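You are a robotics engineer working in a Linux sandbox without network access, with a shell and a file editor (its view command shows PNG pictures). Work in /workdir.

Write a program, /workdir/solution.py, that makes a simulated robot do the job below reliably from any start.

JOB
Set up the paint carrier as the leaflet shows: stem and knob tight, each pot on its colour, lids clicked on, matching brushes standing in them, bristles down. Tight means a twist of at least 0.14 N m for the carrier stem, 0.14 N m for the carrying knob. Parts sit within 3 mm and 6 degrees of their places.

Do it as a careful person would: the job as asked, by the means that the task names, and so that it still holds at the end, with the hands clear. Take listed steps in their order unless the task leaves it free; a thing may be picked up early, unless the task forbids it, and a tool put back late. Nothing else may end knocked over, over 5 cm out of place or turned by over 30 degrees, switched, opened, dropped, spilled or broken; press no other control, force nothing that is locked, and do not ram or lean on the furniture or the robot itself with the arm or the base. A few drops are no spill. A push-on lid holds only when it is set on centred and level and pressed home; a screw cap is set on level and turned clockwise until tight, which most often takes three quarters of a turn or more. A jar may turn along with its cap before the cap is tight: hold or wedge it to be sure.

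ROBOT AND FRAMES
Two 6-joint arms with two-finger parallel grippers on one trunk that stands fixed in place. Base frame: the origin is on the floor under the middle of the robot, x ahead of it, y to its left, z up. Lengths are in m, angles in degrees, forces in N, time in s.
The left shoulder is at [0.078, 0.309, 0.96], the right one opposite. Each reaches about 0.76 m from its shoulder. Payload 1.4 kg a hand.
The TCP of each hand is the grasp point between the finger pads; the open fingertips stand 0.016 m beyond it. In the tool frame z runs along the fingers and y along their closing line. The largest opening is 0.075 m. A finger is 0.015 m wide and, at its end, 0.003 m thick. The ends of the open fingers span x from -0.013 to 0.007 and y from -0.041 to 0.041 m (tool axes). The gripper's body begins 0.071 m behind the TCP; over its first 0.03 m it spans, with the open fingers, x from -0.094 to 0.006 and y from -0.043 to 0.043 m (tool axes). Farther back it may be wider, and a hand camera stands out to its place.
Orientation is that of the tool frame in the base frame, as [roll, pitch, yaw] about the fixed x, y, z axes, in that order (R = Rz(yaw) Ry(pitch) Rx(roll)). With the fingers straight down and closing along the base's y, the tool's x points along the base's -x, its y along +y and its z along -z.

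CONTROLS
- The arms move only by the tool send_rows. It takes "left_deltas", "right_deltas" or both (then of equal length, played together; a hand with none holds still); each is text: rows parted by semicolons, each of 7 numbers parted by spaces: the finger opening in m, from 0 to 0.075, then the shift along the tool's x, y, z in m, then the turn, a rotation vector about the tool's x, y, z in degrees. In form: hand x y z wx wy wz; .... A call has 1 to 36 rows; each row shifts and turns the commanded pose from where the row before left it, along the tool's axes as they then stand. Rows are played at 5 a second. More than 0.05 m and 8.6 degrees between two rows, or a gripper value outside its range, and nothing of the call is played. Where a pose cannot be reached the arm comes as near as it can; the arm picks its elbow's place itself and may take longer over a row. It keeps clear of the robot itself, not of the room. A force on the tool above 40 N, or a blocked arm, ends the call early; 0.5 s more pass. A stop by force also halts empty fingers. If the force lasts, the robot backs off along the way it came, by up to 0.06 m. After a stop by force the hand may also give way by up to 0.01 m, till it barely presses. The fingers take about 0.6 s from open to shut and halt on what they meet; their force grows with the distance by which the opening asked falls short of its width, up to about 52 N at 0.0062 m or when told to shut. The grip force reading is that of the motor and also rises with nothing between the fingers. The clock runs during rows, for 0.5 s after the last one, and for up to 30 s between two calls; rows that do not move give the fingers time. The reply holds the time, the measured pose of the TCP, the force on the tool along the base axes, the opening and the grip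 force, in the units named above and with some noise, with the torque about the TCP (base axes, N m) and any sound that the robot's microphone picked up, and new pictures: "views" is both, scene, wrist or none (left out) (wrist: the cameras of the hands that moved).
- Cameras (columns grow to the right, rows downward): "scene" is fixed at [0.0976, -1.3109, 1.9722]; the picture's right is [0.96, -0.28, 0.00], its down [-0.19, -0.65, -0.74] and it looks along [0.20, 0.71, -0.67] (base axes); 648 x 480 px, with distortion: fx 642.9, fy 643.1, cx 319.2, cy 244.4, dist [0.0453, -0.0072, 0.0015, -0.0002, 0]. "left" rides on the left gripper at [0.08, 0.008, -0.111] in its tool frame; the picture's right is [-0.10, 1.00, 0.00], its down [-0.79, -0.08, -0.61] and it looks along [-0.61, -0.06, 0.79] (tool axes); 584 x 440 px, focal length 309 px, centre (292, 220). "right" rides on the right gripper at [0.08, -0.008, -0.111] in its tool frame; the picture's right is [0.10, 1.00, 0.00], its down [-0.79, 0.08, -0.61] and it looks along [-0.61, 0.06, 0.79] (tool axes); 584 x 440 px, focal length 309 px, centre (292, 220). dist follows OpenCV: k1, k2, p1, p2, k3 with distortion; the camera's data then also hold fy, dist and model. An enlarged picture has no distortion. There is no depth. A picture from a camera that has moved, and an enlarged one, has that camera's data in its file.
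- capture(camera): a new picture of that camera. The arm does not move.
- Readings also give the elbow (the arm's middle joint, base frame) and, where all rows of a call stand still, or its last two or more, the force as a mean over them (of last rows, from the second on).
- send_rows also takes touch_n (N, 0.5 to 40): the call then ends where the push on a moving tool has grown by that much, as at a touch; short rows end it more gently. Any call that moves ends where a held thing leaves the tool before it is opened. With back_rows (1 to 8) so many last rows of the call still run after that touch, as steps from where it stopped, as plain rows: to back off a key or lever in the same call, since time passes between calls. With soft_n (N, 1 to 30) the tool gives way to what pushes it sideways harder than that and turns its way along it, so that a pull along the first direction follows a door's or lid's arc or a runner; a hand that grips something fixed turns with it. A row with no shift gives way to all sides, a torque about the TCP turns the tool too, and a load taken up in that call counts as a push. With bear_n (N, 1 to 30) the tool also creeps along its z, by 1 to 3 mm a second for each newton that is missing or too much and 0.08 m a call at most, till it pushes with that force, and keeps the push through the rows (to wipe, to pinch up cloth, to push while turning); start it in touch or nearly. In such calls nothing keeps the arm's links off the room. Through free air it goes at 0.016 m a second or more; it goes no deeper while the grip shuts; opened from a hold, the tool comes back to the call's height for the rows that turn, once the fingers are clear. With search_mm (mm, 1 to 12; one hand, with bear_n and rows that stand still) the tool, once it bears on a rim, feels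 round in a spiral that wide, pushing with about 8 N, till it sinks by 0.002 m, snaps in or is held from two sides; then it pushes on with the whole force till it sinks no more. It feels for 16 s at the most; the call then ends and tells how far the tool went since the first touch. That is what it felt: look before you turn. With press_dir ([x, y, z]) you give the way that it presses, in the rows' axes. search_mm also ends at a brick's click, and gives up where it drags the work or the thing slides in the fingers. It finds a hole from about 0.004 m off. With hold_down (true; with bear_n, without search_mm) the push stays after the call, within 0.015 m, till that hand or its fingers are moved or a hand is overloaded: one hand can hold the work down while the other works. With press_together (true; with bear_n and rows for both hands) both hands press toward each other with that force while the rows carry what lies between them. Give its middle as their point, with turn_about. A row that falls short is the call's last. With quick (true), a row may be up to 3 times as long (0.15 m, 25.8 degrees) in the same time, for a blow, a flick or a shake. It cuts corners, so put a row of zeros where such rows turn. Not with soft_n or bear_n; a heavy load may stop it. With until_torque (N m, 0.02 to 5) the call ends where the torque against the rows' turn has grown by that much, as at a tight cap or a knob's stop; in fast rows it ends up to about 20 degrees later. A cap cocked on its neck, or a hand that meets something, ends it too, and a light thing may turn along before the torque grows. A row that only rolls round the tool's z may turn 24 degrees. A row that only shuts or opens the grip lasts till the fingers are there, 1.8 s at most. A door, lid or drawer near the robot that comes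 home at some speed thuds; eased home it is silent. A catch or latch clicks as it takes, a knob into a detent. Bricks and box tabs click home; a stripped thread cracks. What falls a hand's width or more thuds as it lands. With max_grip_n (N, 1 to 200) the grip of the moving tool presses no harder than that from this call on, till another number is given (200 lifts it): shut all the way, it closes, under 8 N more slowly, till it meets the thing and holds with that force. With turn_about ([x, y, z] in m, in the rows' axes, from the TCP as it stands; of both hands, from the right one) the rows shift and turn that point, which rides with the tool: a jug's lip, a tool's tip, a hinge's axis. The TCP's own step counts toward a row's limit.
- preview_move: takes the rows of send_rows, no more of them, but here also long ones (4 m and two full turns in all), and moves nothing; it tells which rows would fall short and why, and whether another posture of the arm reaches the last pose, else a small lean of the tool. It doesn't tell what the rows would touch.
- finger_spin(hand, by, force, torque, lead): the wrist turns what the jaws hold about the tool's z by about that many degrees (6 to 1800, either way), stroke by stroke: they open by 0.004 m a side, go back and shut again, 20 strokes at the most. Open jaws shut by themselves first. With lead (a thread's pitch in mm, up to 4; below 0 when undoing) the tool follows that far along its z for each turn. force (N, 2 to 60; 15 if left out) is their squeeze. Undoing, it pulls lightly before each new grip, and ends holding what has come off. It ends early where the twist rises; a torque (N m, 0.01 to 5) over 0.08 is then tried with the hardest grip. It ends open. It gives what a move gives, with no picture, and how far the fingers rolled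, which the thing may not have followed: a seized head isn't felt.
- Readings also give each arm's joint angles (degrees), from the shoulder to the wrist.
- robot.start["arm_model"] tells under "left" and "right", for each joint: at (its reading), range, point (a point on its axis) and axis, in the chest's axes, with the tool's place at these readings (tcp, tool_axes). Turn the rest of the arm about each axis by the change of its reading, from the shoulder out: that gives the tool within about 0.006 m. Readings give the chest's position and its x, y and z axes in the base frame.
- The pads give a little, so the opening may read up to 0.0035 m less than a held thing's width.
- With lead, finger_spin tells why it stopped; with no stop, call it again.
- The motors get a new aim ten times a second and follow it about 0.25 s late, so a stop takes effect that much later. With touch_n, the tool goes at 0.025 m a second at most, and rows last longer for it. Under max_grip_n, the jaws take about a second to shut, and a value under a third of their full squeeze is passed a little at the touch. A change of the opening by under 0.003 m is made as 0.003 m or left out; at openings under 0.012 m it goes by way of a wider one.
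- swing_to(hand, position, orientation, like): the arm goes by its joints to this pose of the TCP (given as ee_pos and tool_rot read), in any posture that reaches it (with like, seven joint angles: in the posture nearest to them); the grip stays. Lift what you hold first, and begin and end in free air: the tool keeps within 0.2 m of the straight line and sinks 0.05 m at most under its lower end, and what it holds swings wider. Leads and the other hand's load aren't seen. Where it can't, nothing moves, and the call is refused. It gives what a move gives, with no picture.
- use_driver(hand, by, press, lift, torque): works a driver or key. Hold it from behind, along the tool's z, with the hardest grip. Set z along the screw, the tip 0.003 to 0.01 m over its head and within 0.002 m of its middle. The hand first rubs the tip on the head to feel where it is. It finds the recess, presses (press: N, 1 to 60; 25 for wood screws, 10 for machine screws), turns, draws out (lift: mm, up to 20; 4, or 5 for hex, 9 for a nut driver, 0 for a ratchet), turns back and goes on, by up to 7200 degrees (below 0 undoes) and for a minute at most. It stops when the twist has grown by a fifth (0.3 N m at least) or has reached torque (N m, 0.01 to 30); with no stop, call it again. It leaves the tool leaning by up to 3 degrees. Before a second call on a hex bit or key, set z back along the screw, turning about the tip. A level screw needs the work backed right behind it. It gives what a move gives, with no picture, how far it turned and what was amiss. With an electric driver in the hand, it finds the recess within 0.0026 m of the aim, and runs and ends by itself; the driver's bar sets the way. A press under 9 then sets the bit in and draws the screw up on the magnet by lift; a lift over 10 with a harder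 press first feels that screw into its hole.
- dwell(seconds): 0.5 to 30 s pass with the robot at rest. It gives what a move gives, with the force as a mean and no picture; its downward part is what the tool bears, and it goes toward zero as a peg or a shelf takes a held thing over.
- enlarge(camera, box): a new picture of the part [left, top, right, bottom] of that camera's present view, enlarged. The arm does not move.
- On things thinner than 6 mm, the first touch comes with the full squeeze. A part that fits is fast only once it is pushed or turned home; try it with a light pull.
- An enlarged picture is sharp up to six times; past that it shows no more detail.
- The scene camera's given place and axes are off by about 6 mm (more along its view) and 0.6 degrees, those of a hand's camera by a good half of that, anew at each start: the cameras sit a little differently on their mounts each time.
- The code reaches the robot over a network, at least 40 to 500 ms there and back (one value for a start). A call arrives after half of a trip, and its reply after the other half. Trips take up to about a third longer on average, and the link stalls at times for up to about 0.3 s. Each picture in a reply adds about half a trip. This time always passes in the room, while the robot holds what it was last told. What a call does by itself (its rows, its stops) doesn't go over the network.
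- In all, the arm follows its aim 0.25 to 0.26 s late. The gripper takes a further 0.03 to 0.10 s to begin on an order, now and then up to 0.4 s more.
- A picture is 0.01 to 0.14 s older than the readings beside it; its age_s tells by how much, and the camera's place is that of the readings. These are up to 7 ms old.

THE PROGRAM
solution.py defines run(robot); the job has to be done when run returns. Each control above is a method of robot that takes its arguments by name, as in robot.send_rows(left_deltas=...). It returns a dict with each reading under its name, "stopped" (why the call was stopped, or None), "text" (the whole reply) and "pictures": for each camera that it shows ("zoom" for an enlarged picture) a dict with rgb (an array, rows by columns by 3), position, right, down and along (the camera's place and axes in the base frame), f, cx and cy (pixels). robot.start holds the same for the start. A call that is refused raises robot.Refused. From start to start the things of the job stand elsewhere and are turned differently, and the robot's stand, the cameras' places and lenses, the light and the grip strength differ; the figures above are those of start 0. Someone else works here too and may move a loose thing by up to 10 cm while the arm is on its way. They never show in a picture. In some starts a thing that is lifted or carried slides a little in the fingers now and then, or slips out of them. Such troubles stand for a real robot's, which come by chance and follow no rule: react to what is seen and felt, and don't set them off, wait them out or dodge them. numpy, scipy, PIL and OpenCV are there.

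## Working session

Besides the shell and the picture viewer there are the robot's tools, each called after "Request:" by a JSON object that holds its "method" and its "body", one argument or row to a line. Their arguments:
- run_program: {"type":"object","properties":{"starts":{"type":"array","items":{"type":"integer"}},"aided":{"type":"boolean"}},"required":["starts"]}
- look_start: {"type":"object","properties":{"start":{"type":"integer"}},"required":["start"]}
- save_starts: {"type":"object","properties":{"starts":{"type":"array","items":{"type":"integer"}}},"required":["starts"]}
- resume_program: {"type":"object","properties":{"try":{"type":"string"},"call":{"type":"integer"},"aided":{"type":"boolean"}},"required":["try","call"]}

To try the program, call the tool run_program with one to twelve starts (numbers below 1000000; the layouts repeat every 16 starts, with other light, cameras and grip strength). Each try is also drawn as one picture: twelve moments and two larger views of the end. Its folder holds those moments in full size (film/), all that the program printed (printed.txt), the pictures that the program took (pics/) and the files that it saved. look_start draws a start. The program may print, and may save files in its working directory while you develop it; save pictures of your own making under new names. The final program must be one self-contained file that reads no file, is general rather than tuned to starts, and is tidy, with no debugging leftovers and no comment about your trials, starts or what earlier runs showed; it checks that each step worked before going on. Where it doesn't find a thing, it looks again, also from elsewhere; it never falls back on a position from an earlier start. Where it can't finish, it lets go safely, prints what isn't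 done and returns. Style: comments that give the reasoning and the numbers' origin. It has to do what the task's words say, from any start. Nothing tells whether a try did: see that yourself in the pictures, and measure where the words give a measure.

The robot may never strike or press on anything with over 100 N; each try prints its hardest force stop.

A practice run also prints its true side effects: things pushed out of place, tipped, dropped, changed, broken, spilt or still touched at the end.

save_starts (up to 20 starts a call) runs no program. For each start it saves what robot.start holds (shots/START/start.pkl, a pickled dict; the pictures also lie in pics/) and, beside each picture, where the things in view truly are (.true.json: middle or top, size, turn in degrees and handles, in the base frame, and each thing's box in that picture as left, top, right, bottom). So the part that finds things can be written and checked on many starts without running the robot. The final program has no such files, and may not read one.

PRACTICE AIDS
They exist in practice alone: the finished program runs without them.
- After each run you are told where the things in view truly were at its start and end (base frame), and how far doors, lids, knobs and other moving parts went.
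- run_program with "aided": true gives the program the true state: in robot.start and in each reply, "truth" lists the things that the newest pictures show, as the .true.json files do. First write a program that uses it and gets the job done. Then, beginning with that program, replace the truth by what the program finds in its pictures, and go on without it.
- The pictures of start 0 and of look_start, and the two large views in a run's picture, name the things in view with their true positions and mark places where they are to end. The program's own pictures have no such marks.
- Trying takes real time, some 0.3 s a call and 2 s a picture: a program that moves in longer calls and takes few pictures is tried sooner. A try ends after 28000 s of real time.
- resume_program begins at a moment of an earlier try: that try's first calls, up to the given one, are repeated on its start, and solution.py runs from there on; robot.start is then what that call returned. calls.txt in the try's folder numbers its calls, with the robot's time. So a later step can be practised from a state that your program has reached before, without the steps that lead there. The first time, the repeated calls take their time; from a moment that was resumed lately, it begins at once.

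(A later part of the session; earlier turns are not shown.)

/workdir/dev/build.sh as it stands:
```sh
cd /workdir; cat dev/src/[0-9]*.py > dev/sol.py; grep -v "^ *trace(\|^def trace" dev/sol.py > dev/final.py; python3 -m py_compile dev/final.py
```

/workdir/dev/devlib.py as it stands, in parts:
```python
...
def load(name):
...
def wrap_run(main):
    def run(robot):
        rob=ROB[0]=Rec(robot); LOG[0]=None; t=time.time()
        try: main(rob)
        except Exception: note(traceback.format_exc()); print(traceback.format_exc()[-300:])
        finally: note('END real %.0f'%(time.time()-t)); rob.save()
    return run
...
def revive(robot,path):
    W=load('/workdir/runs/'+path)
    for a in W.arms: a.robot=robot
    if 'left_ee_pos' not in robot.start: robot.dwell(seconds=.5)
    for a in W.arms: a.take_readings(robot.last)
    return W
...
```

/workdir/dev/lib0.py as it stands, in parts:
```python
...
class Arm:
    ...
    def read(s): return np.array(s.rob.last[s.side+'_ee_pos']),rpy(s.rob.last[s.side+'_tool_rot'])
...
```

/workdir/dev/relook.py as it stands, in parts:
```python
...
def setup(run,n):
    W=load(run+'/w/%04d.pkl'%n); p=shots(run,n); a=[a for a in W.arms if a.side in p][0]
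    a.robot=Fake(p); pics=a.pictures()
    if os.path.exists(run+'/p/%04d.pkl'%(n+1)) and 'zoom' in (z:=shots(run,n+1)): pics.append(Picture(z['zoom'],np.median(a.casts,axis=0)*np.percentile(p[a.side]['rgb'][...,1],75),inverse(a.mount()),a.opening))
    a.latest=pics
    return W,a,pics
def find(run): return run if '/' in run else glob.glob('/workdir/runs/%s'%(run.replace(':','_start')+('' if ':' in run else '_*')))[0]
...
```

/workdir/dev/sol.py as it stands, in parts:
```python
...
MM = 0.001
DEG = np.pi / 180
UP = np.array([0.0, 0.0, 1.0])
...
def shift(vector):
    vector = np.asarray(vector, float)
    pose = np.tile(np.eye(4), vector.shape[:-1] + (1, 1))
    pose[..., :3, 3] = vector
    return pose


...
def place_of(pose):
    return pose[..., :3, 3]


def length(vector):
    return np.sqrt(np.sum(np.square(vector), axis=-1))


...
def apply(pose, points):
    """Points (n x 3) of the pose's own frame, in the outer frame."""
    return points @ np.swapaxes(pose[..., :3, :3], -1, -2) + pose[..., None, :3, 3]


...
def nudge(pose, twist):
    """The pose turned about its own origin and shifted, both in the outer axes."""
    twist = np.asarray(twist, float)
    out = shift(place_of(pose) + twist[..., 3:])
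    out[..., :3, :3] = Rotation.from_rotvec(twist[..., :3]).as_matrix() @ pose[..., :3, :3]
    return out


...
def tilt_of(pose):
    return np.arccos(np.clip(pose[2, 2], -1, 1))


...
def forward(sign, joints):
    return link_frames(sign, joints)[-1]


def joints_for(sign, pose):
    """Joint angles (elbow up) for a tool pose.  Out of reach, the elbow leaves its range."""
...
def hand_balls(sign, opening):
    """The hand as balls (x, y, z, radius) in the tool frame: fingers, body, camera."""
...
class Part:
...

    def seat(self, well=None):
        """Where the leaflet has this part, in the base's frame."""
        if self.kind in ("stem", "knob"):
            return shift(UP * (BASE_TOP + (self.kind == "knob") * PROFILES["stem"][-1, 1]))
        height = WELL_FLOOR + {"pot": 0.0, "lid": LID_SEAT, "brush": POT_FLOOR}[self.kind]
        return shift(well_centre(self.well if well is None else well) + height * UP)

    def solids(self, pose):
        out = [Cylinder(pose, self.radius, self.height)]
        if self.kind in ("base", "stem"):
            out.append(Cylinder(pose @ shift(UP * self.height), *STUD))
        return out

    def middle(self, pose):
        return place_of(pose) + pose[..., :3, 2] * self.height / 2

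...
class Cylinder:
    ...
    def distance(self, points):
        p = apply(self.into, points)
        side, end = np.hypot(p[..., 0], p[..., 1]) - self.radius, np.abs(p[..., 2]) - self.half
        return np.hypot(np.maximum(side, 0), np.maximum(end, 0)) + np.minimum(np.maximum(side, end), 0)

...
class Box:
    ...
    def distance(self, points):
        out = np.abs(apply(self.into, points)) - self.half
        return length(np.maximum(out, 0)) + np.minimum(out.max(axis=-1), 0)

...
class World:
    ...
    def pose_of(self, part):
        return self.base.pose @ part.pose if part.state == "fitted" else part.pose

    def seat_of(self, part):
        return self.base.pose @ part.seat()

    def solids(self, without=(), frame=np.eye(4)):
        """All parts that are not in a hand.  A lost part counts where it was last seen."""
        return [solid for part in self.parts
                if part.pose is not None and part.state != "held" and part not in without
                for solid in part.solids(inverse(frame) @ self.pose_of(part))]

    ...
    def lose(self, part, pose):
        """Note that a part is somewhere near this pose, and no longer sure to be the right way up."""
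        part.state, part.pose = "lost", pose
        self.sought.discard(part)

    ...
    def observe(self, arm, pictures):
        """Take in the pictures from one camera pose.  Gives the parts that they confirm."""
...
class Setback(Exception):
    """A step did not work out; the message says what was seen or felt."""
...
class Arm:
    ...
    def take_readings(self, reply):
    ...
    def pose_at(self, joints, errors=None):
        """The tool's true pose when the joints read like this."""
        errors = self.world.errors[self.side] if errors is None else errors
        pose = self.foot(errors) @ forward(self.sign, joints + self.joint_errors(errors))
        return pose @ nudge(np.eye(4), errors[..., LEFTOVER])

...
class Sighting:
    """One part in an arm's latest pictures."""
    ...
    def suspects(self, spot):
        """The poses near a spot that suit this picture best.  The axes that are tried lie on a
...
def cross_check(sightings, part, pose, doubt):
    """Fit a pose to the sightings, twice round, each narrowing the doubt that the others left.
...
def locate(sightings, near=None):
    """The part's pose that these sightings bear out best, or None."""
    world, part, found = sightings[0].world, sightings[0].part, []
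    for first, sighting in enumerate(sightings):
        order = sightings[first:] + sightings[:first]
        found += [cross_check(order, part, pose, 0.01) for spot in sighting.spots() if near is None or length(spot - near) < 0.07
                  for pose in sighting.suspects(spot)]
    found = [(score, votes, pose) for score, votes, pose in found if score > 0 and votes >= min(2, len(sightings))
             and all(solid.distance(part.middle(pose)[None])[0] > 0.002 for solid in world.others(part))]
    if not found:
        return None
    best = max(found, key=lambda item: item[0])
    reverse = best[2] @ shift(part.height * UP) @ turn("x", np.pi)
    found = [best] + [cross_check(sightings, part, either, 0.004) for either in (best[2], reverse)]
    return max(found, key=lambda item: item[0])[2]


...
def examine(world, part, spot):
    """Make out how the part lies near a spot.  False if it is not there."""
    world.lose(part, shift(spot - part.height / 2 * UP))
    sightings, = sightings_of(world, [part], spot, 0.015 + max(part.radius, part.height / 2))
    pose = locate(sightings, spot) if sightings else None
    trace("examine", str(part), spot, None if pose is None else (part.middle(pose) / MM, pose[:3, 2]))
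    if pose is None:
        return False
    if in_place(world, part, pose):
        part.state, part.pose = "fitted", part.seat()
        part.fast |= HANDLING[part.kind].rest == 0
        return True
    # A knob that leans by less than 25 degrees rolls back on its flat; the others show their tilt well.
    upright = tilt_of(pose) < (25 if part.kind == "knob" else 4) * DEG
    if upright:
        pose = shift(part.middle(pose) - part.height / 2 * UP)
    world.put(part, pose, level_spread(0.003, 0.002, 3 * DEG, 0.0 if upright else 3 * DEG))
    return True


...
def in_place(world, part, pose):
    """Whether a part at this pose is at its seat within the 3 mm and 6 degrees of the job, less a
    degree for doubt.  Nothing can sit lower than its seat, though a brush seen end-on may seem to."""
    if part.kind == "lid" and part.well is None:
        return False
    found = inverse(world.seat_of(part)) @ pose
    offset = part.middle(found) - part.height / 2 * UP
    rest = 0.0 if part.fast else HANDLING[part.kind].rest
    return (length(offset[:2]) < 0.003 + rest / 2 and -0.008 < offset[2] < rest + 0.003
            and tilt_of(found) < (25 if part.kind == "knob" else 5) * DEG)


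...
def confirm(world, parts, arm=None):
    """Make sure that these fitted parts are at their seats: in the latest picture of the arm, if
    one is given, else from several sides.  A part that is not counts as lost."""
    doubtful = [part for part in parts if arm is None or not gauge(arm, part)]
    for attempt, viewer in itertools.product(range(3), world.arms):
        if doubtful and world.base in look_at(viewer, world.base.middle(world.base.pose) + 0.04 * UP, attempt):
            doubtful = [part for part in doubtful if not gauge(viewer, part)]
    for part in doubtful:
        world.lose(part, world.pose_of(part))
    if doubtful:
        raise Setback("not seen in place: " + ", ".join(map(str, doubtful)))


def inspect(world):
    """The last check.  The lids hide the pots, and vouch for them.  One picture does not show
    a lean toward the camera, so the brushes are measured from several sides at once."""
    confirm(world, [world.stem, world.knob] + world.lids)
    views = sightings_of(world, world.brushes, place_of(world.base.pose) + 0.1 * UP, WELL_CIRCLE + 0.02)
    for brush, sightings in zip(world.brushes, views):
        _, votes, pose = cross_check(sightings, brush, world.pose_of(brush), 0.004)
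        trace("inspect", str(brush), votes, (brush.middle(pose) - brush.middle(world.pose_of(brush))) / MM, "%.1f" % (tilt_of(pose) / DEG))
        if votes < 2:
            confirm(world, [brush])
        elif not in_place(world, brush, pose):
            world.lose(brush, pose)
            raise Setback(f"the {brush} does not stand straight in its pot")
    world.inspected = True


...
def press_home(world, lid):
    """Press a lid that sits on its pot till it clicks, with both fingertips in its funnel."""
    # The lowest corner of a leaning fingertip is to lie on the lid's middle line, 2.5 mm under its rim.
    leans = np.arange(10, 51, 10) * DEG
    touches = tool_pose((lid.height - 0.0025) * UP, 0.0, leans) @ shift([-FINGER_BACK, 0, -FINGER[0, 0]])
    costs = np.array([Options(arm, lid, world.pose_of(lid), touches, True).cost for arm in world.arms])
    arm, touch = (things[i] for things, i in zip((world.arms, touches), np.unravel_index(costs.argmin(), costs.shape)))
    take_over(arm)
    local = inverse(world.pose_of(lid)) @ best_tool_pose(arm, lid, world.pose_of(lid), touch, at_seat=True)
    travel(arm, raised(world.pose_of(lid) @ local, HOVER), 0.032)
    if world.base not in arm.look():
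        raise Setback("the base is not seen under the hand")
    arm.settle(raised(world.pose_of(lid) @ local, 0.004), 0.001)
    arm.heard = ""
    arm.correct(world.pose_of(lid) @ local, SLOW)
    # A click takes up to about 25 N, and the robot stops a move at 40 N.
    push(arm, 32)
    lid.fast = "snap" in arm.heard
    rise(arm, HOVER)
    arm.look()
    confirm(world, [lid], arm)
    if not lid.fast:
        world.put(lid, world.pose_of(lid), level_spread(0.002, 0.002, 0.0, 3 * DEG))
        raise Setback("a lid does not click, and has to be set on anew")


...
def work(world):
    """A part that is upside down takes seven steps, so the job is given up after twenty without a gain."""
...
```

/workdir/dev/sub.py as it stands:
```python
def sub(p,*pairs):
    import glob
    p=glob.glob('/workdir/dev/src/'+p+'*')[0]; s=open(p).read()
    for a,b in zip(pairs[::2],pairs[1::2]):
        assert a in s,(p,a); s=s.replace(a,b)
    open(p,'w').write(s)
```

```bash
cd /workdir; cat dev/relook.py; cat dev/calls.py; cat dev/exam.py; cat dev/stray.py; cat dev/ld.py
```

```text
# usage: relook.py RUN n1 n2 ... : repeats the looks at these call numbers and draws them
import sys; sys.path.insert(0,'/workdir/dev')
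from devlib import *
class Fake:
    def __init__(s,p): s.p=p
    def capture(s,camera): return {'pictures':s.p}
def setup(run,n):
    W=load(run+'/w/%04d.pkl'%n); p=shots(run,n); a=[a for a in W.arms if a.side in p][0]
    a.robot=Fake(p); pics=a.pictures()
    if os.path.exists(run+'/p/%04d.pkl'%(n+1)) and 'zoom' in (z:=shots(run,n+1)): pics.append(Picture(z['zoom'],np.median(a.casts,axis=0)*np.percentile(p[a.side]['rgb'][...,1],75),inverse(a.mount()),a.opening))
    a.latest=pics
    return W,a,pics
def find(run): return run if '/' in run else glob.glob('/workdir/runs/%s'%(run.replace(':','_start')+('' if ':' in run else '_*')))[0]
if __name__=='__main__':
    ims=[]
    for arg in sys.argv[1:]:
        if ':' in arg or '/' in arg: run=find(arg); continue
        n=int(arg.rstrip('zblr')); W,a,pics=setup(run,n)
        seen=W.observe(a,pics); print(n,[str(p) for p in seen],'miss',[str(p) for p in W.parts if p.misses])
        if 'r' in arg: W.parts=[]
        for pic in (pics if 'b' in arg else pics[-1:] if 'z' in arg else pics[:1]):
            im=draw(W,a,pic)
            if 'l' in arg: im=np.uint8([(0,0,220),(0,200,230),(0,150,0),(220,0,0),(160,0,120),(0,120,255),(100,150,190),(255,255,255),(230,190,150),(40,40,40)])[pic.label]
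            c=np.zeros((440,584,3),np.uint8); k=min(440/im.shape[0],584/im.shape[1],1); im=cv2.resize(im,None,fx=k,fy=k); c[:im.shape[0],:im.shape[1]]=im; cv2.putText(c,arg,(5,18),0,.6,(0,0,255),2); ims.append(c)
    while len(ims)%3 and len(ims)>3: ims.append(ims[0]*0)
    cv2.imwrite('/workdir/dev/m.png',np.vstack([np.hstack(ims[i:i+3]) for i in range(0,len(ims),3)]))
import sys; sys.path.insert(0,'/workdir/dev')
from devlib import *
from relook import find
L=pickle.load(open(find(sys.argv[1])+'/log.pkl','rb')); names=sys.argv[4:]
for n in range(int(sys.argv[2]),int(sys.argv[3])+1):
    k,a,r=L[n]
    if k=='send_rows':
        s='left' if 'left_deltas' in a else 'right'
        print(n,s[0],a[s+'_deltas'].count(';')+1,'rows',r[s+'_ee_pos'],'q',[round(x) for i,x in enumerate(r[s+'_joint angles']) if i!=2],'F',r[s+'_contact_force'],'o',r[s+'_opening'],str(extra(r) or '')[:110])
    elif k=='capture': print(n,'pic',[(t['name'][:9],t['centre'],t['yaw'],t['tilt']) for t in r.get('truth',[]) if any(x in t['name'] for x in names)])
# exam.py RUN n ... : repeats the examine() that ended at call n; draws crops, prints the scores of both ways round
import sys,re; sys.path.insert(0,'/workdir/dev')
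from stray import *
def views(run,e):
    N=open(run+'/notes.txt').read().split('\n'); looks=[int(l.split()[3]) for l in N if '] look' in l]
    l=[l for l in N if l.startswith('[%d '%e) and 'examine' in l][0]; name=re.search(r'examine (.*?) \[',l)[1]; spot=np.array(l.split('[')[2].split(']')[0].split(),float)
    ns=[n for n in looks if n<=e][-4:]; W0=load(run+'/w/%04d.pkl'%ns[0]); idx=[i for i,p in enumerate(W0.parts) if str(p)==name and p.state=='lost'][0]
    return ns,[sight(run,n,idx) for n in ns],spot
if __name__=='__main__':
  P=[]; sol.trace=lambda *a:P.append(round(float(a[1]),2)) if a[0]=='plain' else 0
  ims=[]
  for arg in sys.argv[1:]:
    if ':' in arg: run=find(arg); continue
    ns,S,spot=views(run,int(arg)); p=S[0].part; pose=locate(S,spot)
    P.clear()
    if pose is None: print(arg,None); pose=shift(spot-p.height/2*UP)
    else: print(arg,p,(p.middle(pose)/MM).round(),pose[:3,2],[np.round(cross_check(S,p,q,.004)[:2]) for q in (pose,pose@shift(p.height*UP)@turn('x',np.pi))],P,flush=True)
    ims+=[crop(s,pose,'%s'%arg,200) for s in S]
  sheet(ims,8)
# stray.py RUN [kinds]: repeats locate() on the views after each emulated drop; draws crops
import sys,re; sys.path.insert(0,'/workdir/dev')
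from devlib import *
from relook import *
def crop(S,pose,label,size=150):
    pic=S.pictures[-1]; T=inverse(S.camera)@pose; p=S.part
    c=pic.project(p.middle(T)); r=pic.f*(0.012+max(p.radius*1.2,p.height/2))/p.middle(T)[2]; k=size/(2*r)
    im=cv2.warpAffine(np.clip(pic.rgb[...,::-1]*255,0,255).astype(np.uint8),np.array([[k,0,size/2-k*c[0]],[0,k,size/2-k*c[1]]]),(size,size),flags=cv2.INTER_AREA)
    for u in ((pic.project(S.outline.points(S.pictures[0],T)[0])-c)*k+size/2): cv2.circle(im,(int(u[0]*16),int(u[1]*16)),8,(255,0,255),-1,cv2.LINE_AA,4)
    cv2.putText(im,label,(2,11),0,.38,(0,0,255),1); return im
def sight(run,n,idx):
    W,a,pics=setup(run,n); W.parts[idx].state='lost'; W.sought.discard(W.parts[idx]); W.observe(a,pics); return Sighting(a,W.parts[idx])
def sheet(ims,per):
    while len(ims)%per: ims.append(ims[0]*0)
    cv2.imwrite('/workdir/dev/m.png',np.vstack([np.hstack(ims[i:i+per]) for i in range(0,len(ims),per)]))
if __name__=='__main__':
  ims=[]
  for arg in sys.argv[1:]:
    run=find(arg); N=open(run+'/notes.txt').read().split('\n'); L=pickle.load(open(run+'/log.pkl','rb'))
    looks=[int(l.split()[3]) for l in N if '] look' in l]
    for l in N:
        if 'DROP' not in l: continue
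        d=int(l.split()[0][1:]); W0=load(run+'/w/%04d.pkl'%max(n for n in looks if n<d)); idx=[p.state for p in W0.parts].index('held')
        ns=[n for n in looks if n>d][:3]; S=[sight(run,n,idx) for n in ns]; p=S[0].part; t=time.time()
        single=[locate([s]) for s in S[:1]]; t1=time.time()-t; pose=locate(S)
        tru=[] if pose is None else [(t['centre'],t['tilt']) for n in ns for t in L[n][2].get('truth',[]) if all(w in t['name'] for w in str(p).split()) and length(np.array(t['centre'][:2])-p.middle(pose)[:2])<.025][:1]
        print(ns[0],p,[len(list(s.spots())) for s in S],'%.0fs %.0fs'%(t1,time.time()-t),single[0] is not None,None if pose is None else (p.middle(pose)/MM).round(),None if pose is None else round(tilt_of(pose)/DEG),tru,flush=True)
        if pose is not None: ims+=[crop(s,pose,'%d'%n) for s,n in zip(S,ns)]
  sheet(ims,12)
# error of the believed held pose against truth, relative to the base's error in the same picture
import sys; sys.path.insert(0,'/workdir/dev')
from devlib import *
from relook import find
import re
def nums(s): return np.array(re.findall(r'-?\d+\.\d*',s),float)
for f in sorted(glob.glob('/workdir/runs/02[57]_*/notes.txt')):
    k=None; out=[]
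    for l in open(f):
        if 'MOVE' in l: k=re.search('stem|knob|pot|lid|brush',l)[0]+re.search(r'lean (-?\d+)',l)[1]; first=True
        if '] load' in l and k:
            v=nums(l.split('load')[1])
            if len(v)>1 and (np.linalg.norm(v[4:7])>3 or np.linalg.norm(v[1:4])>3): out.append('%s %s%s s%.2f %.0f° %.0fmm'%(l.split()[0][1:],k,'*' if first else '',v[0],np.linalg.norm(v[1:4]),np.linalg.norm(v[4:7])))
            first=False
    print(f.split('/')[-2][4:],' | '.join(out)[:600])
```

```bash
cd /workdir; python3 dev/relook.py 030:101 919zr 923zr 927r 1008r 1100r 2040r 2>&1 | tail -7 | cut -c1-200; grep -c look runs/030_start101/notes.txt; grep "!" runs/030_start101/notes.txt | cut -c1-200 | tail
```

```text
                                        ~~~~~^^^^^^^
  File "/workdir/dev/relook.py", line 8, in setup
    W=load(run+'/w/%04d.pkl'%n); p=shots(run,n); a=[a for a in W.arms if a.side in p][0]
  File "/workdir/dev/devlib.py", line 41, in load
    b=open(name,'rb').read(); W=pickle.loads(zlib.decompress(b) if b[0]==0x78 else b); W.ground.points=Ground().points
      ~~~~^^^^^^^^^^^
FileNotFoundError: [Errno 2] No such file or directory: '/workdir/runs/030_start101/w/1100.pkl'
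727
[149 343s]    ! {'stopped': 'stopped in row 24 (right hand): the torque grew by the amount asked; the commanded pose is now the measured one'}
[155 353s]    ! {'stopped': 'stopped in row 4 (right hand): the torque grew by the amount asked; the commanded pose is now the measured one'}
[296 714s]    ! {'stopped': 'stopped in row 16 (right hand): the torque grew by the amount asked; the commanded pose is now the measured one'}
[301 723s]    ! {'stopped': 'stopped in row 3 (right hand): the torque grew by the amount asked; the commanded pose is now the measured one'}
[546 1186s]    ! {'heard': 'snap'}
[587 1255s]    ! {'heard': 'snap'}
[633 1330s]    ! {'heard': 'snap'}
[673 1395s]    ! {'heard': 'snap'}
[724 1500s]    ! {'heard': 'snap'}
```

```bash
cd /workdir; awk '/look/ && /base/ {print $4}' runs/030_start101/notes.txt | awk '$1>900' | tr '\n' ' ' | cut -c1-600; echo; python3 dev/relook.py 030:101 919zr 923zr 927r 937r 953r 1008r 2>&1 | tail -7 | cut -c1-200
```

```text
902 905 908 911 915 919 923 927 929 931 933 937 941 945 949 953 955 957 959 961 969 973 975 978 980 982 988 992 994 996 998 1000 1002 1004 1006 1008 1011 1013 1027 1030 1032 1034 1044 1046 1048 1050 1052 1054 1056 1058 1060 1063 1065 1067 1079 1082 1084 1086 1092 1096 1099 1103 1107 1111 1114 1116 1118 1122 1126 1130 1134 1140 1144 1146 1149 1151 1153 1159 1165 1168 1170 1172 1182 1184 1187 1189 1191 1193 1195 1198 1202 1206 1210 1213 1215 1217 1219 1227 1231 1233 1236 1238 1240 1246 1250 1252 1255 1257 1259 1261 1263 1267 1271 1275 1279 1283 1285 1287 1289 1303 1307 1311 1315 1319 1322 1324 1

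919 ['base'] miss []
923 ['base'] miss []
927 ['base'] miss []
937 ['base'] miss []
953 ['base'] miss []
1008 ['base'] miss []
```

View /workdir/dev/m.png

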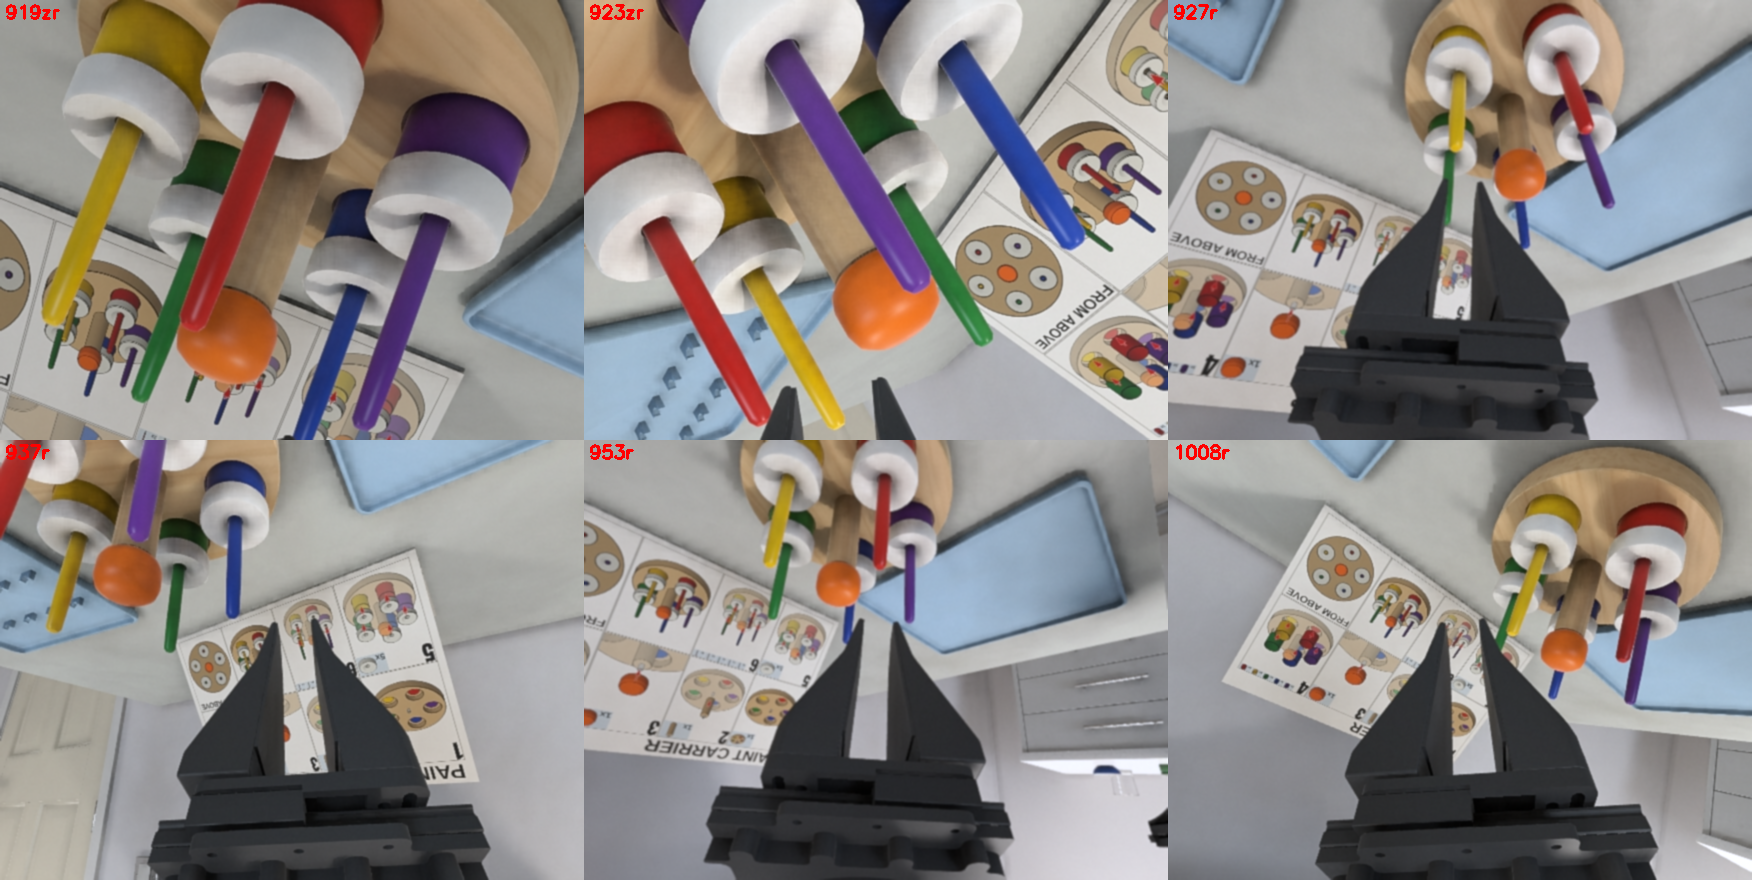

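```bash
cd /workdir; cat > /tmp/a.py <<'E'
import sys; sys.path.insert(0,'/workdir/dev')
from devlib import *
from relook import *
run=find('030:101'); L=pickle.load(open(run+'/log.pkl','rb'))
W=load(run+'/w/0923.pkl'); b=W.brushes[2]; S=b.solids(W.pose_of(b))[0]; print('brush at',place_of(W.pose_of(b)))
prev={}
for n,(k,a,r) in enumerate(L):
    if k!='send_rows': continue
    s='left' if 'left_deltas' in a else 'right'; arm=[x for x in W.arms if x.side==s][0]
    if n>924 and s in prev:
        T=forward(arm.sign,prev[s]); g=[]
        for row in a[s+'_deltas'].split(';'):
            v=np.array(row.split(),float); T=T@nudge(np.eye(4),np.r_[v[4:]*DEG,v[1:4]])
            B=hand_balls(arm.sign,v[0]); g.append((S.distance(apply(arm.pose_at(joints_for(arm.sign,T)),B[:,:3]))-B[:,3]).min())
        if min(g)<0.008: print(n,s,'gap %.0f mm'%(min(g)/MM))
    arm.take_readings(r); prev[s]=arm.read
E
python3 /tmp/a.py | head -20
```

```text
brush at [ 0.52 -0.01  0.02]
1139 left gap -3 mm
1141 left gap -1 mm
```

```bash
cd /workdir; cat > dev/insp.py <<'E'
# insp.py RUN [call]: repeats the last inspection's measuring offline
import sys,re; sys.path.insert(0,'/workdir/dev')
from stray import *
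def S4(run,ns):
    out=[]
    for n in ns:
        W,a,pics=setup(run,n)
        for b in W.brushes: b.state,b.pose='fitted',b.seat()
        W.observe(a,pics); out.append((W,a))
    return out
for arg in sys.argv[1:]:
    r,*e=arg.split('@'); run=find(r); N=open(run+'/notes.txt').read().split('\n'); looks=[int(l.split()[3]) for l in N if '] look' in l]
    e=int(e[0]) if e else int([l for l in N if 'inspect' in l][0].split()[0][1:])
    V=S4(run,[n for n in looks if n<=e][-4:]); W=V[-1][0]
    print(arg,'base moved',[(place_of(w.base.pose-W.base.pose)[:2]/MM).round(1).tolist() for w,a in V[:3]])
    for i,p in enumerate(W.parts):
        if p.kind in('lid','brush'):
            S=[Sighting(a,w.parts[i]) for w,a in V]
            for s,(w,a) in zip(S,V): s.camera=W.base.pose@inverse(w.base.pose)@s.camera
            sc,v,pose=cross_check(S,p,W.pose_of(p),.004)
            print('  ',p.kind,p.well,v,((p.middle(pose)-p.middle(W.pose_of(p)))/MM).round(1),'%.1f'%(tilt_of(pose)/DEG),end=' |' if i not in(12,17) else '\n')
E
python3 dev/insp.py 030:101 030:10 030:19 030:6 030:11 030:40 030:101@1210 030:101@1279; python3 - <<'E'
import pickle,glob,collections
c=collections.Counter()
for f in glob.glob('/workdir/runs/0[23]*/log.pkl'):
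    for k,a,r in pickle.load(open(f,'rb')):
        if r.get('heard'): c[k,str(r['heard'])]+=1
print(c)
E
```

```text
030:101 base moved [[-0.0, 0.0], [-0.0, 0.0], [-0.0, -0.1]]
   lid 1 3 [ 3.7 -3.4 -4.2] 2.1 |   lid 2 4 [ 2.4 -2.4 -2.3] 0.7 |   lid 0 4 [ 2.1 -2.7 -3.6] 1.2 |   lid 4 4 [ 2.1 -1.5 -3.3] 0.8 |   lid 3 3 [ 2.9 -2.4 -2.4] 3.0
   brush 0 4 [ 1.3 -1.5  0.3] 0.2 |   brush 1 4 [ 1.4 -2.2  0.1] 0.4 |   brush 2 4 [ 2.1 -2.5  0.5] 1.1 |   brush 3 4 [ 2.2 -0.5  0.3] 0.1 |   brush 4 4 [0.1 0.5 1.8] 1.0
030:10 base moved [[-0.2, 0.1], [-0.1, 0.1], [-0.0, 0.0]]
   lid 2 4 [ 2.1  2.6 -3.4] 1.2 |   lid 4 4 [ 2.9  1.2 -2.8] 1.0 |   lid 3 4 [ 2.   1.7 -3.4] 1.0 |   lid 0 3 [ 4.8  4.7 -4.5] 1.6 |   lid 1 2 [ 2.6  2.  -2.1] 0.5
   brush 0 4 [ 4.4  2.6 -1.3] 1.4 |   brush 1 4 [ 4.3  3.6 -0.3] 2.0 |   brush 2 4 [ 1.9  2.1 -0.4] 0.4 |   brush 3 4 [1.5 0.6 0.9] 0.4 |   brush 4 4 [1.5 0.9 1.4] 0.4
030:19 base moved [[0.0, 0.0], [0.0, 0.1], [-0.0, 0.0]]
   lid 0 4 [ 1.9 -1.7 -3.8] 0.9 |   lid 1 4 [ 3.8 -2.3 -4.8] 1.1 |   lid 2 3 [ 2.6 -1.5 -2.6] 0.8 |   lid 3 4 [ 3.4 -0.8 -3. ] 0.6 |   lid 4 4 [ 2.7 -0.4 -3.8] 0.7
   brush 0 4 [ 3.  -2.  -1.9] 0.8 |   brush 1 4 [ 4.2 -2.6 -2.9] 2.0 |   brush 2 3 [ 5.4 -3.7 -1.1] 1.9 |   brush 3 4 [ 3.5 -1.5 -1.8] 1.2 |   brush 4 4 [1.  0.2 0.6] 0.4
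030:6 base moved [[-0.1, 0.0], [-0.0, -0.0], [-0.0, 0.0]]
   lid 3 4 [ 1.5  1.9 -4.8] 1.3 |   lid 1 4 [ 2.6  0.8 -4.1] 0.6 |   lid 2 3 [ 3.3  2.2 -6. ] 1.0 |   lid 4 4 [ 0.9  0.8 -4.6] 1.1 |   lid 0 4 [ 2.8 -1.  -5.7] 5.1
   brush 0 4 [ 0.8 -0.6 -1.1] 0.7 |   brush 1 4 [ 2.4  0.8 -1.3] 0.5 |   brush 2 3 [ 1.7  1.  -0.1] 0.3 |   brush 3 4 [ 1.2  0.2 -0. ] 0.1 |   brush 4 4 [ 1.   0.6 -0.5] 0.6
030:11 base moved [[-0.1, 0.1], [0.0, 0.2], [-0.0, 0.0]]
   lid 2 4 [ 1.2 -1.2 -2.9] 0.4 |   lid 1 4 [ 0.3 -1.3 -4.7] 0.5 |   lid 0 4 [ 1.9 -0.2 -4.1] 0.7 |   lid 3 4 [ 1.4 -1.4 -2.1] 0.4 |   lid 4 4 [ 3.3 -1.  -4.1] 0.9
   brush 0 3 [1.2 0.2 0.5] 0.3 |   brush 1 4 [-0.9  0.3  2.1] 0.3 |   brush 2 4 [ 1.1 -0.8 -0.1] 0.1 |   brush 3 4 [ 0.3 -0.3  0.4] 0.2 |   brush 4 4 [ 0.9 -0.2  0.9] 0.4
030:40 base moved [[-0.1, 0.0], [-0.0, 0.0], [-0.0, 0.0]]
   lid 0 4 [-0.1  3.4 -5.5] 3.2 |   lid 4 2 [ 2.2  5.5 -8.3] 0.7 |   lid 1 4 [ 0.5  2.  -6. ] 1.4 |   lid 3 4 [ 2.1  2.4 -4. ] 1.2 |   lid 2 4 [ 1.6  1.4 -4.3] 0.8
   brush 0 4 [0.6 2.  0.1] 0.2 |   brush 1 4 [ 0.9 -0.7  2.4] 0.8 |   brush 2 4 [0.9 1.2 1. ] 0.2 |   brush 3 4 [0.7 1.  0.2] 0.2 |   brush 4 3 [1.  1.2 0.5] 0.5
030:101@1210 base moved [[0.0, -0.0], [0.0, -0.0], [0.0, -0.0]]
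   lid 1 4 [ 0.6  2.6 -2.6] 0.7 |   lid 2 4 [-1.2 -0.4 -0.8] 7.9 |   lid 0 4 [-0.2  2.2 -1.9] 1.3 |   lid 4 2 [ 1.   4.1 -3.4] 2.2 |   lid 3 3 [ 2.   7.7 -4.1] 1.1
   brush 0 4 [ 0.2  2.5 -0.4] 0.9 |   brush 1 4 [0.2 0.5 1.6] 0.6 |   brush 2 4 [-3.4 -5.5 -1.4] 14.6 |   brush 3 3 [ 3.8  8.6 -1.4] 4.7 |   brush 4 2 [ 0.9  4.8 -2.7] 2.2
030:101@1279 base moved [[0.0, 0.0], [0.1, 0.0], [0.0, -0.0]]
   lid 1 3 [ 2.1 -1.1 -3.1] 0.8 |   lid 2 4 [-1.9 -4.8  0.7] 7.7 |   lid 0 4 [ 0.8 -0.7 -3.1] 1.7 |   lid 4 3 [ 1.5  0.7 -2.6] 0.6 |   lid 3 4 [ 1.8 -0.2 -2.5] 0.3
   brush 0 3 [ 2.2  0.8 -1.3] 1.1 |   brush 1 3 [-0.  -0.6 -0. ] 0.1 |   brush 2 4 [-4.4 -9.6  1. ] 15.4 |   brush 3 4 [1.  0.3 0.7] 0.5 |   brush 4 3 [-0.6 -0.2  1.2] 0.2
Counter({('send_rows', 'snap'): 110, ('send_rows', 'thud'): 7})
```

```bash
cd /workdir; cat dev/sub.py; grep -n "" runs/030_start19/notes.txt | sed -n '/\[59[0-9] /,/\[63[0-9] /p' | cut -c1-160 | head -30; python3 dev/relook.py 030:19 600b 603 | cut -c1-200
```

```text
def sub(p,*pairs):
    import glob
    p=glob.glob('/workdir/dev/src/'+p+'*')[0]; s=open(p).read()
    for a,b in zip(pairs[::2],pairs[1::2]):
        assert a in s,(p,a); s=s.replace(a,b)
    open(p,'w').write(s)
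357:[590 1012s] push 26 4.0 [3.21 1.56 8.63] [ 0.66 -2.44 -1.62] [-0.3  -0.18  0.  ] 
358:[591 1013s] push 26 6.0 [-2.48 -1.89  8.07] [ 1.07 -2.4  -2.  ] [-0.73  0.   -0.04] 
359:[592 1014s] push 26 8.0 [ 2.18  1.39 12.42] [ 1.15 -2.47 -2.88] [-0.78  0.01  0.11] 
360:[593 1016s]    ! {'heard': 'snap'}
361:[593 1016s] push 26 10.0 [-1.36 -0.73 12.14] [ 0.9  -3.28 -4.13] [-0.28  0.17  0.26] snap
362:[596 1018s] look 596 right 0.23 seen 2 base   
363:[596 1018s] gauge lid [ 1.25 -0.38 -0.  ] 0.7 0.85
364:[596 1018s] MOVE 1.4 lid left 2 lean 10 turn 0.0 None
365:[601 1029s] look 600 left 0.40 seen 2 base   ['lid']
366:[601 1029s] SETBACK the lid is not seen where it was
367:[604 1034s] look 604 left 0.25 seen 3 base   
368:[604 1034s] MOVE 1.4 lid left 2 lean 10 turn 0.0 None
369:[607 1038s] look 606 left 0.21 seen 1    
370:[609 1040s] look 609 left 0.11 seen 1    
371:[614 1045s] load 0.96
372:[614 1045s] look 613 left 0.18 seen 1    
373:[614 1045s] held [ 0.09 -0.57 -0.2  -0.04 -0.52  0.24] 0.0531
374:[617 1049s] load 0.96
375:[617 1049s] look 616 left 0.37 seen 2 base   ['lid']
376:[620 1051s] load 0.96
377:[620 1051s] look 619 left 0.34 seen 3 base   
378:[620 1051s] line_up [ 0.69  0.27 18.67] 0.6
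379:[621 1054s] lower [ 0.2   0.5  16.22] [ 0.69 -0.65  0.53] 0.2
380:[622 1055s] lower [-0.54  0.44 13.48] [-1.6   0.85  0.45] 0.2
381:[623 1057s] lower [ 0.25 -0.12 11.46] [-1.38  0.67  0.46] 0.2
382:[624 1058s] lower [ 0.33 -0.02  9.08] [ 0.17 -0.63  0.5 ] 0.2
383:[625 1060s] lower [ 0.44 -0.03  6.97] [-0.28  0.27  0.64] 0.2
384:[626 1062s] lower [ 0.48 -0.22  1.8 ] [ 0.3  -0.49  0.87] 0.2
385:[628 1062s] load 0.95
386:[628 1062s] look 627 left 0.34 seen 3 base   
600 ['lid', 'base'] miss ['lid']Traceback (most recent call last):
  File "/workdir/dev/relook.py", line 18, in <module>
    n=int(arg.rstrip('zblr')); W,a,pics=setup(run,n)
                                        ~~~~~^^^^^^^
  File "/workdir/dev/relook.py", line 8, in setup
    W=load(run+'/w/%04d.pkl'%n); p=shots(run,n); a=[a for a in W.arms if a.side in p][0]
  File "/workdir/dev/devlib.py", line 41, in load
    b=open(name,'rb').read(); W=pickle.loads(zlib.decompress(b) if b[0]==0x78 else b); W.ground.points=Ground().points
      ~~~~^^^^^^^^^^^
FileNotFoundError: [Errno 2] No such file or directory: '/workdir/runs/030_start19/w/0603.pkl'
```

```bash
cd /workdir; python3 dev/relook.py 030:19 600b 604 606b 616 | cut -c1-200; python3 - <<'E'
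import sys; sys.path.insert(0,'/workdir/dev')
from devlib import *
for n in (596,600,604,606,609):
    W=load('/workdir/runs/030_start19/w/%04d.pkl'%n); print(n,[(place_of(l.pose)/MM).round().tolist() for l in W.lids if l.state=='loose'])
E
```

```text
600 ['lid', 'base'] miss ['lid']
604 ['lid', 'base', 'lid'] miss []
606 ['lid'] miss []
load 0.96
616 ['base', 'lid'] miss ['lid']
596 [[370.0, 297.0, 4.0], [366.0, 384.0, 1.0], [411.0, -222.0, 4.0]]
600 [[370.0, 297.0, 4.0], [366.0, 384.0, 1.0], [411.0, -222.0, 4.0]]
604 [[370.0, 297.0, 4.0], [365.0, 384.0, 4.0], [411.0, -222.0, 4.0]]
606 [[430.0, 214.0, 2.0], [366.0, 384.0, 4.0], [411.0, -222.0, 4.0]]
609 [[430.0, 214.0, 2.0], [366.0, 384.0, 4.0], [411.0, -222.0, 4.0]]
```

```bash
cd /workdir; python3 - <<'E'
import sys; sys.path.insert(0,'dev')
from sub import sub
sub('62',
'''    world, part, found = sightings[0].world, sightings[0].part, []
    for first, sighting in enumerate(sightings):
        order = sightings[first:] + sightings[:first]
        found += [cross_check(order, part, pose, 0.01) for spot in sighting.spots() if near is None or length(spot - near) < 0.07
                  for pose in sighting.suspects(spot)]
''',
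'''    world, part = sightings[0].world, sightings[0].part
    likely = [part.pose, world.seat_of(part) if part.has_seat() else None]
    found = [cross_check(sightings, part, pose, 0.005) for pose in likely if pose is not None]
    for first, sighting in enumerate(sightings):
        order = sightings[first:] + sightings[:first]
        spots = [spot for spot in sighting.spots() if near is None or length(spot - near) < 0.07]
        found += [cross_check(order, part, pose, 0.01) for spot in spots for pose in sighting.suspects(spot)]
''',
'''    world.lose(part, shift(spot - part.height / 2 * UP))
''','''    world.lose(part, world.pose_of(part))
''')
sub('20','''    def seat(self, well=None):''','''    def has_seat(self):
        """The lids are all alike, so each gets a seat only when it is picked for one."""
        return self.kind != "lid" or self.well is not None

    def seat(self, well=None):''')
sub('65',
'''    """Whether a part at this pose is at its seat within the 3 mm and 6 degrees of the job, less a
    degree for doubt. Nothing can sit lower than its seat, though a brush seen end-on may seem to."""
    if part.kind == "lid" and part.well is None:
'''.replace('doubt. N','doubt.  N'),
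'''    """Whether a part at this pose is down on its seat within the 3 mm and 6 degrees of the job,
    less a degree for doubt.  Then its mate centres it and keeps it from sitting lower, so in
    those directions the limits only have to cover a picture's error in depth."""
    if not part.has_seat():
''',
'''length(offset[:2]) < 0.003 + rest / 2 and -0.008 <''','''length(offset[:2]) < 0.01 and -0.012 <''',
'''    """The last check.  The lids hide the pots, and vouch for them.  One picture does not show
    a lean toward the camera, so the brushes are measured from several sides at once."""
''','''    """The last check.  The lids hide the pots, and vouch for them.  One picture does not show
    a lean toward the camera, so the brushes are measured from several sides at once, and a
    doubtful one once more from close by."""
''',
'''        if votes < 2:
            confirm(world, [brush])
        elif not in_place(world, brush, pose):
            world.lose(brush, pose)
            raise Setback(f"the {brush} does not stand straight in its pot")
''','''        if votes < 2 or not in_place(world, brush, pose):
            examine(world, brush, brush.middle(pose))
        if brush.state == "loose":
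            # What has knocked the brush may have wedged its pot askew in the well.
            press_home(world, next(lid for lid in world.lids if lid.well == brush.well))
        if brush.state != "fitted":
            world.lose(brush, brush.pose)
            raise Setback(f"the {brush} is not seen standing straight in its pot")
''')
sub('80','''    lid.fast = "snap" in arm.heard
''','''    lid.fast |= "snap" in arm.heard
''')
s=open('dev/devlib.py').read()
if 'nowhere' not in s:
    s+='''
_attempt=sol.attempt
def attempt(action,argument):
    ok=_attempt(action,argument)
    if not ok and open('notes.txt').read().count('nowhere')>2: raise RuntimeError('dev: three failed searches')
    return ok
sol.attempt=attempt
'''
    open('dev/devlib.py','w').write(s)
E
sh dev/build.sh; ls runs/030_start101/s | tr '\n' ' '
cat > solution.py <<'E'
import sys; sys.path.insert(0,'/workdir/dev')
from devlib import *
def main(robot):
    W=revive(robot,'030_start101/s/1185.pkl' if os.path.exists('/workdir/runs/030_start101/s/1185.pkl') else '030_start101/s/1184.pkl')
    for b in W.brushes: b.state,b.pose,b.fast='fitted',b.seat(),True
    work(W)
run=wrap_run(main)
E
```

```text
0000.pkl 0067.pkl 0097.pkl 0157.pkl 0186.pkl 0303.pkl 0333.pkl 0367.pkl 0402.pkl 0415.pkl 0451.pkl 0456.pkl 0479.pkl 0508.pkl 0549.pkl 0590.pkl 0636.pkl 0676.pkl 0689.pkl 0731.pkl 0758.pkl 0785.pkl 0813.pkl 0846.pkl 0859.pkl 0902.pkl 0924.pkl 0994.pkl 1046.pkl 1114.pkl 1184.pkl 1252.pkl 1338.pkl 1390.pkl 1442.pkl 1494.pkl 1562.pkl 1614.pkl 1666.pkl 1718.pkl 1786.pkl 1838.pkl 1890.pkl 1942.pkl 2010.pkl 
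```

Request:
{"method": "resume_program", "body": {
  "try": "030_start101",
  "call": 1184,
  "aided": true
}}

```text
start 101: the program ran to its end; ended at 3139 s after 214 calls; force stops 0; side effects: none; picture: runs/031_start101/film.png
truly, at the start (base frame, m): carrier base middle [0.467, 0.005, 0.761], turned -73.0 degrees; red pot middle [0.68, 0.429, 0.767], turned 14.0 degrees; red stubby brush middle [0.519, -0.282, 0.756], turned -96.0 degrees; yellow pot middle [0.44, 0.204, 0.771], turned -90.0 degrees; yellow stubby brush middle [0.509, -0.378, 0.756], turned -96.0 degrees; green pot middle [0.528, 0.305, 0.771], turned -178.0 degrees; green stubby brush middle [0.524, -0.234, 0.756], turned -96.0 degrees; blue pot middle [0.44, 0.376, 0.771], turned -90.0 degrees; blue stubby brush middle [0.514, -0.33, 0.756], turned -96.0 degrees; purple pot middle [0.725, 0.256, 0.767], turned -80.0 degrees; purple stubby brush middle [0.504, -0.425, 0.756], turned -96.0 degrees; funnel lid middle [0.335, 0.376, 0.752], turned 90.0 degrees; funnel lid middle [0.335, 0.29, 0.752], turned 90.0 degrees; funnel lid middle [0.335, 0.204, 0.752], turned 90.0 degrees; funnel lid middle [0.363, -0.228, 0.752], turned 84.0 degrees; funnel lid middle [0.34, -0.332, 0.752], turned -2.0 degrees
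truly, at the end (base frame, m): carrier base middle [0.463, 0.016, 0.761], turned 68.0 degrees; red pot middle [0.398, 0.0, 0.779], turned 55.0 degrees; red stubby brush middle [0.398, 0.001, 0.824], turned 166.0 degrees; yellow pot middle [0.458, -0.051, 0.779], turned -10.0 degrees; yellow stubby brush middle [0.458, -0.051, 0.824], turned 154.0 degrees; green pot middle [0.526, -0.009, 0.779], turned -143.0 degrees; green stubby brush middle [0.526, -0.01, 0.824], turned -134.0 degrees; blue pot middle [0.507, 0.069, 0.779], turned 5.0 degrees; blue stubby brush middle [0.508, 0.069, 0.824], turned 24.0 degrees; purple pot middle [0.428, 0.074, 0.779], turned 54.0 degrees; purple stubby brush middle [0.427, 0.074, 0.824], turned 25.0 degrees; funnel lid middle [0.398, 0.0, 0.801], turned -53.0 degrees; funnel lid middle [0.526, -0.009, 0.801], turned -106.0 degrees; funnel lid middle [0.458, -0.051, 0.801], turned -35.0 degrees; funnel lid middle [0.428, 0.074, 0.801], turned -121.0 degrees; funnel lid middle [0.507, 0.069, 0.801], turned -115.0 degrees
Setback: the base is not seen under the hand
Setback: the green brush is not seen where it was
Setback: the green brush is not seen where it was
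Setback: the green brush is not seen where it was
Setback: the green brush is not seen where it was
Setback: the green brush is not seen where it was
Setback: the green brush is not seen where it was
Setback: the green brush is not seen where it was
Setback: the green brush is not seen where it was
Setback: a straight move lies outside the left arm's range
Setback: there is no free place for the green brush
The carrier is set up.
```

```bash
cd /workdir; cat runs/031_start101/notes.txt | grep -v "gauge\|] load" | cut -c1-150 | awk '/look/ {printf "%s ", "L"$4 ($0~/\[.[a-z]/?"*":""); next} {print}' | cut -c1-220
```

```text
L3 L6 L9 L13 L17 L21 [22 2669s] inspect red brush 4 [ 1.54 -1.38  0.06] 0.2
[22 2669s] inspect yellow brush 4 [ 1.44 -2.3   0.02] 0.6
[22 2669s] inspect green brush 4 [ -3.36 -11.4    1.27] 15.9
L26* L30* L34* L38* [39 2710s] examine green brush [ 0.52 -0.02  0.09] (array([515.  , -19.2 ,  85.13]), array([-0.13, -0.25,  0.96]))
L41* [41 2719s] SETBACK the base is not seen under the hand
L46* [46 2736s] MOVE 4.6 green brush right 2 lean -55 turn 0.0 None
L49* [50 2747s] SETBACK the green brush is not seen where it was
L52* L54* L57* L61* L65* L69* [70 2787s] examine green brush [ 0.52 -0.01  0.08] (array([510.35, -15.01,  84.07]), array([-0.25, -0.15,  0.96]))
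[70 2787s] MOVE 8.8 green brush right 2 lean 45 turn 0.0 None
L72 [73 2793s] SETBACK the green brush is not seen where it was
[73 2793s] MOVE 9.8 green brush left 2 lean 45 turn 0.0 None
L76* [77 2806s] SETBACK the green brush is not seen where it was
L80* L82* L85* L89* L93* L97* [98 2854s] examine green brush [ 0.52 -0.01  0.08] (array([509.99, -15.41,  84.5 ]), array([-0.25, -0.15,  0.96]))
[98 2854s] MOVE 10.4 green brush right 2 lean -55 turn 0.0 None
L100 [101 2864s] SETBACK the green brush is not seen where it was
[101 2864s] MOVE 13.3 green brush right 2 lean -62 turn 0.0 None
L103* [104 2869s] SETBACK the green brush is not seen where it was
L106* L109* L113* L117* L121* [122 2907s] examine green brush [ 0.51 -0.01  0.08] (array([511.41, -15.19,  84.41]), array([-0.25, -0.14,  0.96]))
[122 2907s] MOVE 12.8 green brush left 2 lean 45 turn 0.0 None
L125 [126 2920s] SETBACK the green brush is not seen where it was
[126 2920s] MOVE 13.7 green brush right 2 lean 75 turn 0.0 None
L129* [130 2934s] SETBACK the green brush is not seen where it was
L133* L136* L138* L141* L145* L149* L153* [154 2998s] examine green brush [ 0.51 -0.01  0.08] (array([510.59, -15.3 ,  84.41]), array([-0.26, -0.14,  0.96]))
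[154 2998s] MOVE 15.7 green brush right 2 lean 45 turn 0.0 None
L156 [157 3004s] SETBACK the green brush is not seen where it was
[157 3004s] MOVE 15.9 green brush left 2 lean 45 turn 0.0 None
L160 L163* [165 3028s] SETBACK a straight move lies outside the left arm's range
[167 3033s] SETBACK there is no free place for the green brush
L169 L171 L174 [175 3052s] line_up [ 0.98  0.7  57.12] 0.3
L178 [179 3057s] line_up [ 0.49  0.42 55.48] 0.3
[180 3060s] lower [ 0.17  0.22 53.49] [ 4.05 -1.44  0.35] 0.33
[181 3062s] lower [ 1.37 -0.5  53.38] [-3.36  1.25 -0.88] 0.33
[182 3064s] lower [ 0.53 -0.89 49.  ] [ 3.49 -1.06  0.78] 0.33
[183 3066s] lower [ 0.08 -1.26 46.36] [ 3.62 -0.98  0.41] 0.33
[184 3068s] lower [-0.46 -0.83 43.6 ] [ 3.79 -1.33  0.31] 0.33
[185 3073s] lower [-0.83 -2.23  3.46] [-0.75  0.33  0.12] 0.33
[186 3075s] lower [-0.99 -2.8   0.04] [ 0.92 -0.32  0.84] 0.33
L187 [188 3075s] in [ 0.2  -3.28  0.48] 0.9
L190 L194 L197 L200 L204 L208 L212 [213 3131s] inspect red brush 4 [ 1.11 -1.44  0.01] 0.2
[213 3131s] inspect yellow brush 4 [ 1.63 -2.31  0.02] 0.4
[213 3131s] inspect green brush 4 [ 2.34 -2.48  0.27] 1.1
[213 3131s] inspect blue brush 4 [ 2.06 -0.45  0.19] 0.2
[213 3131s] inspect purple brush 4 [-0.13  0.42  1.78] 0.8
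[214 3139s] END real 427
```

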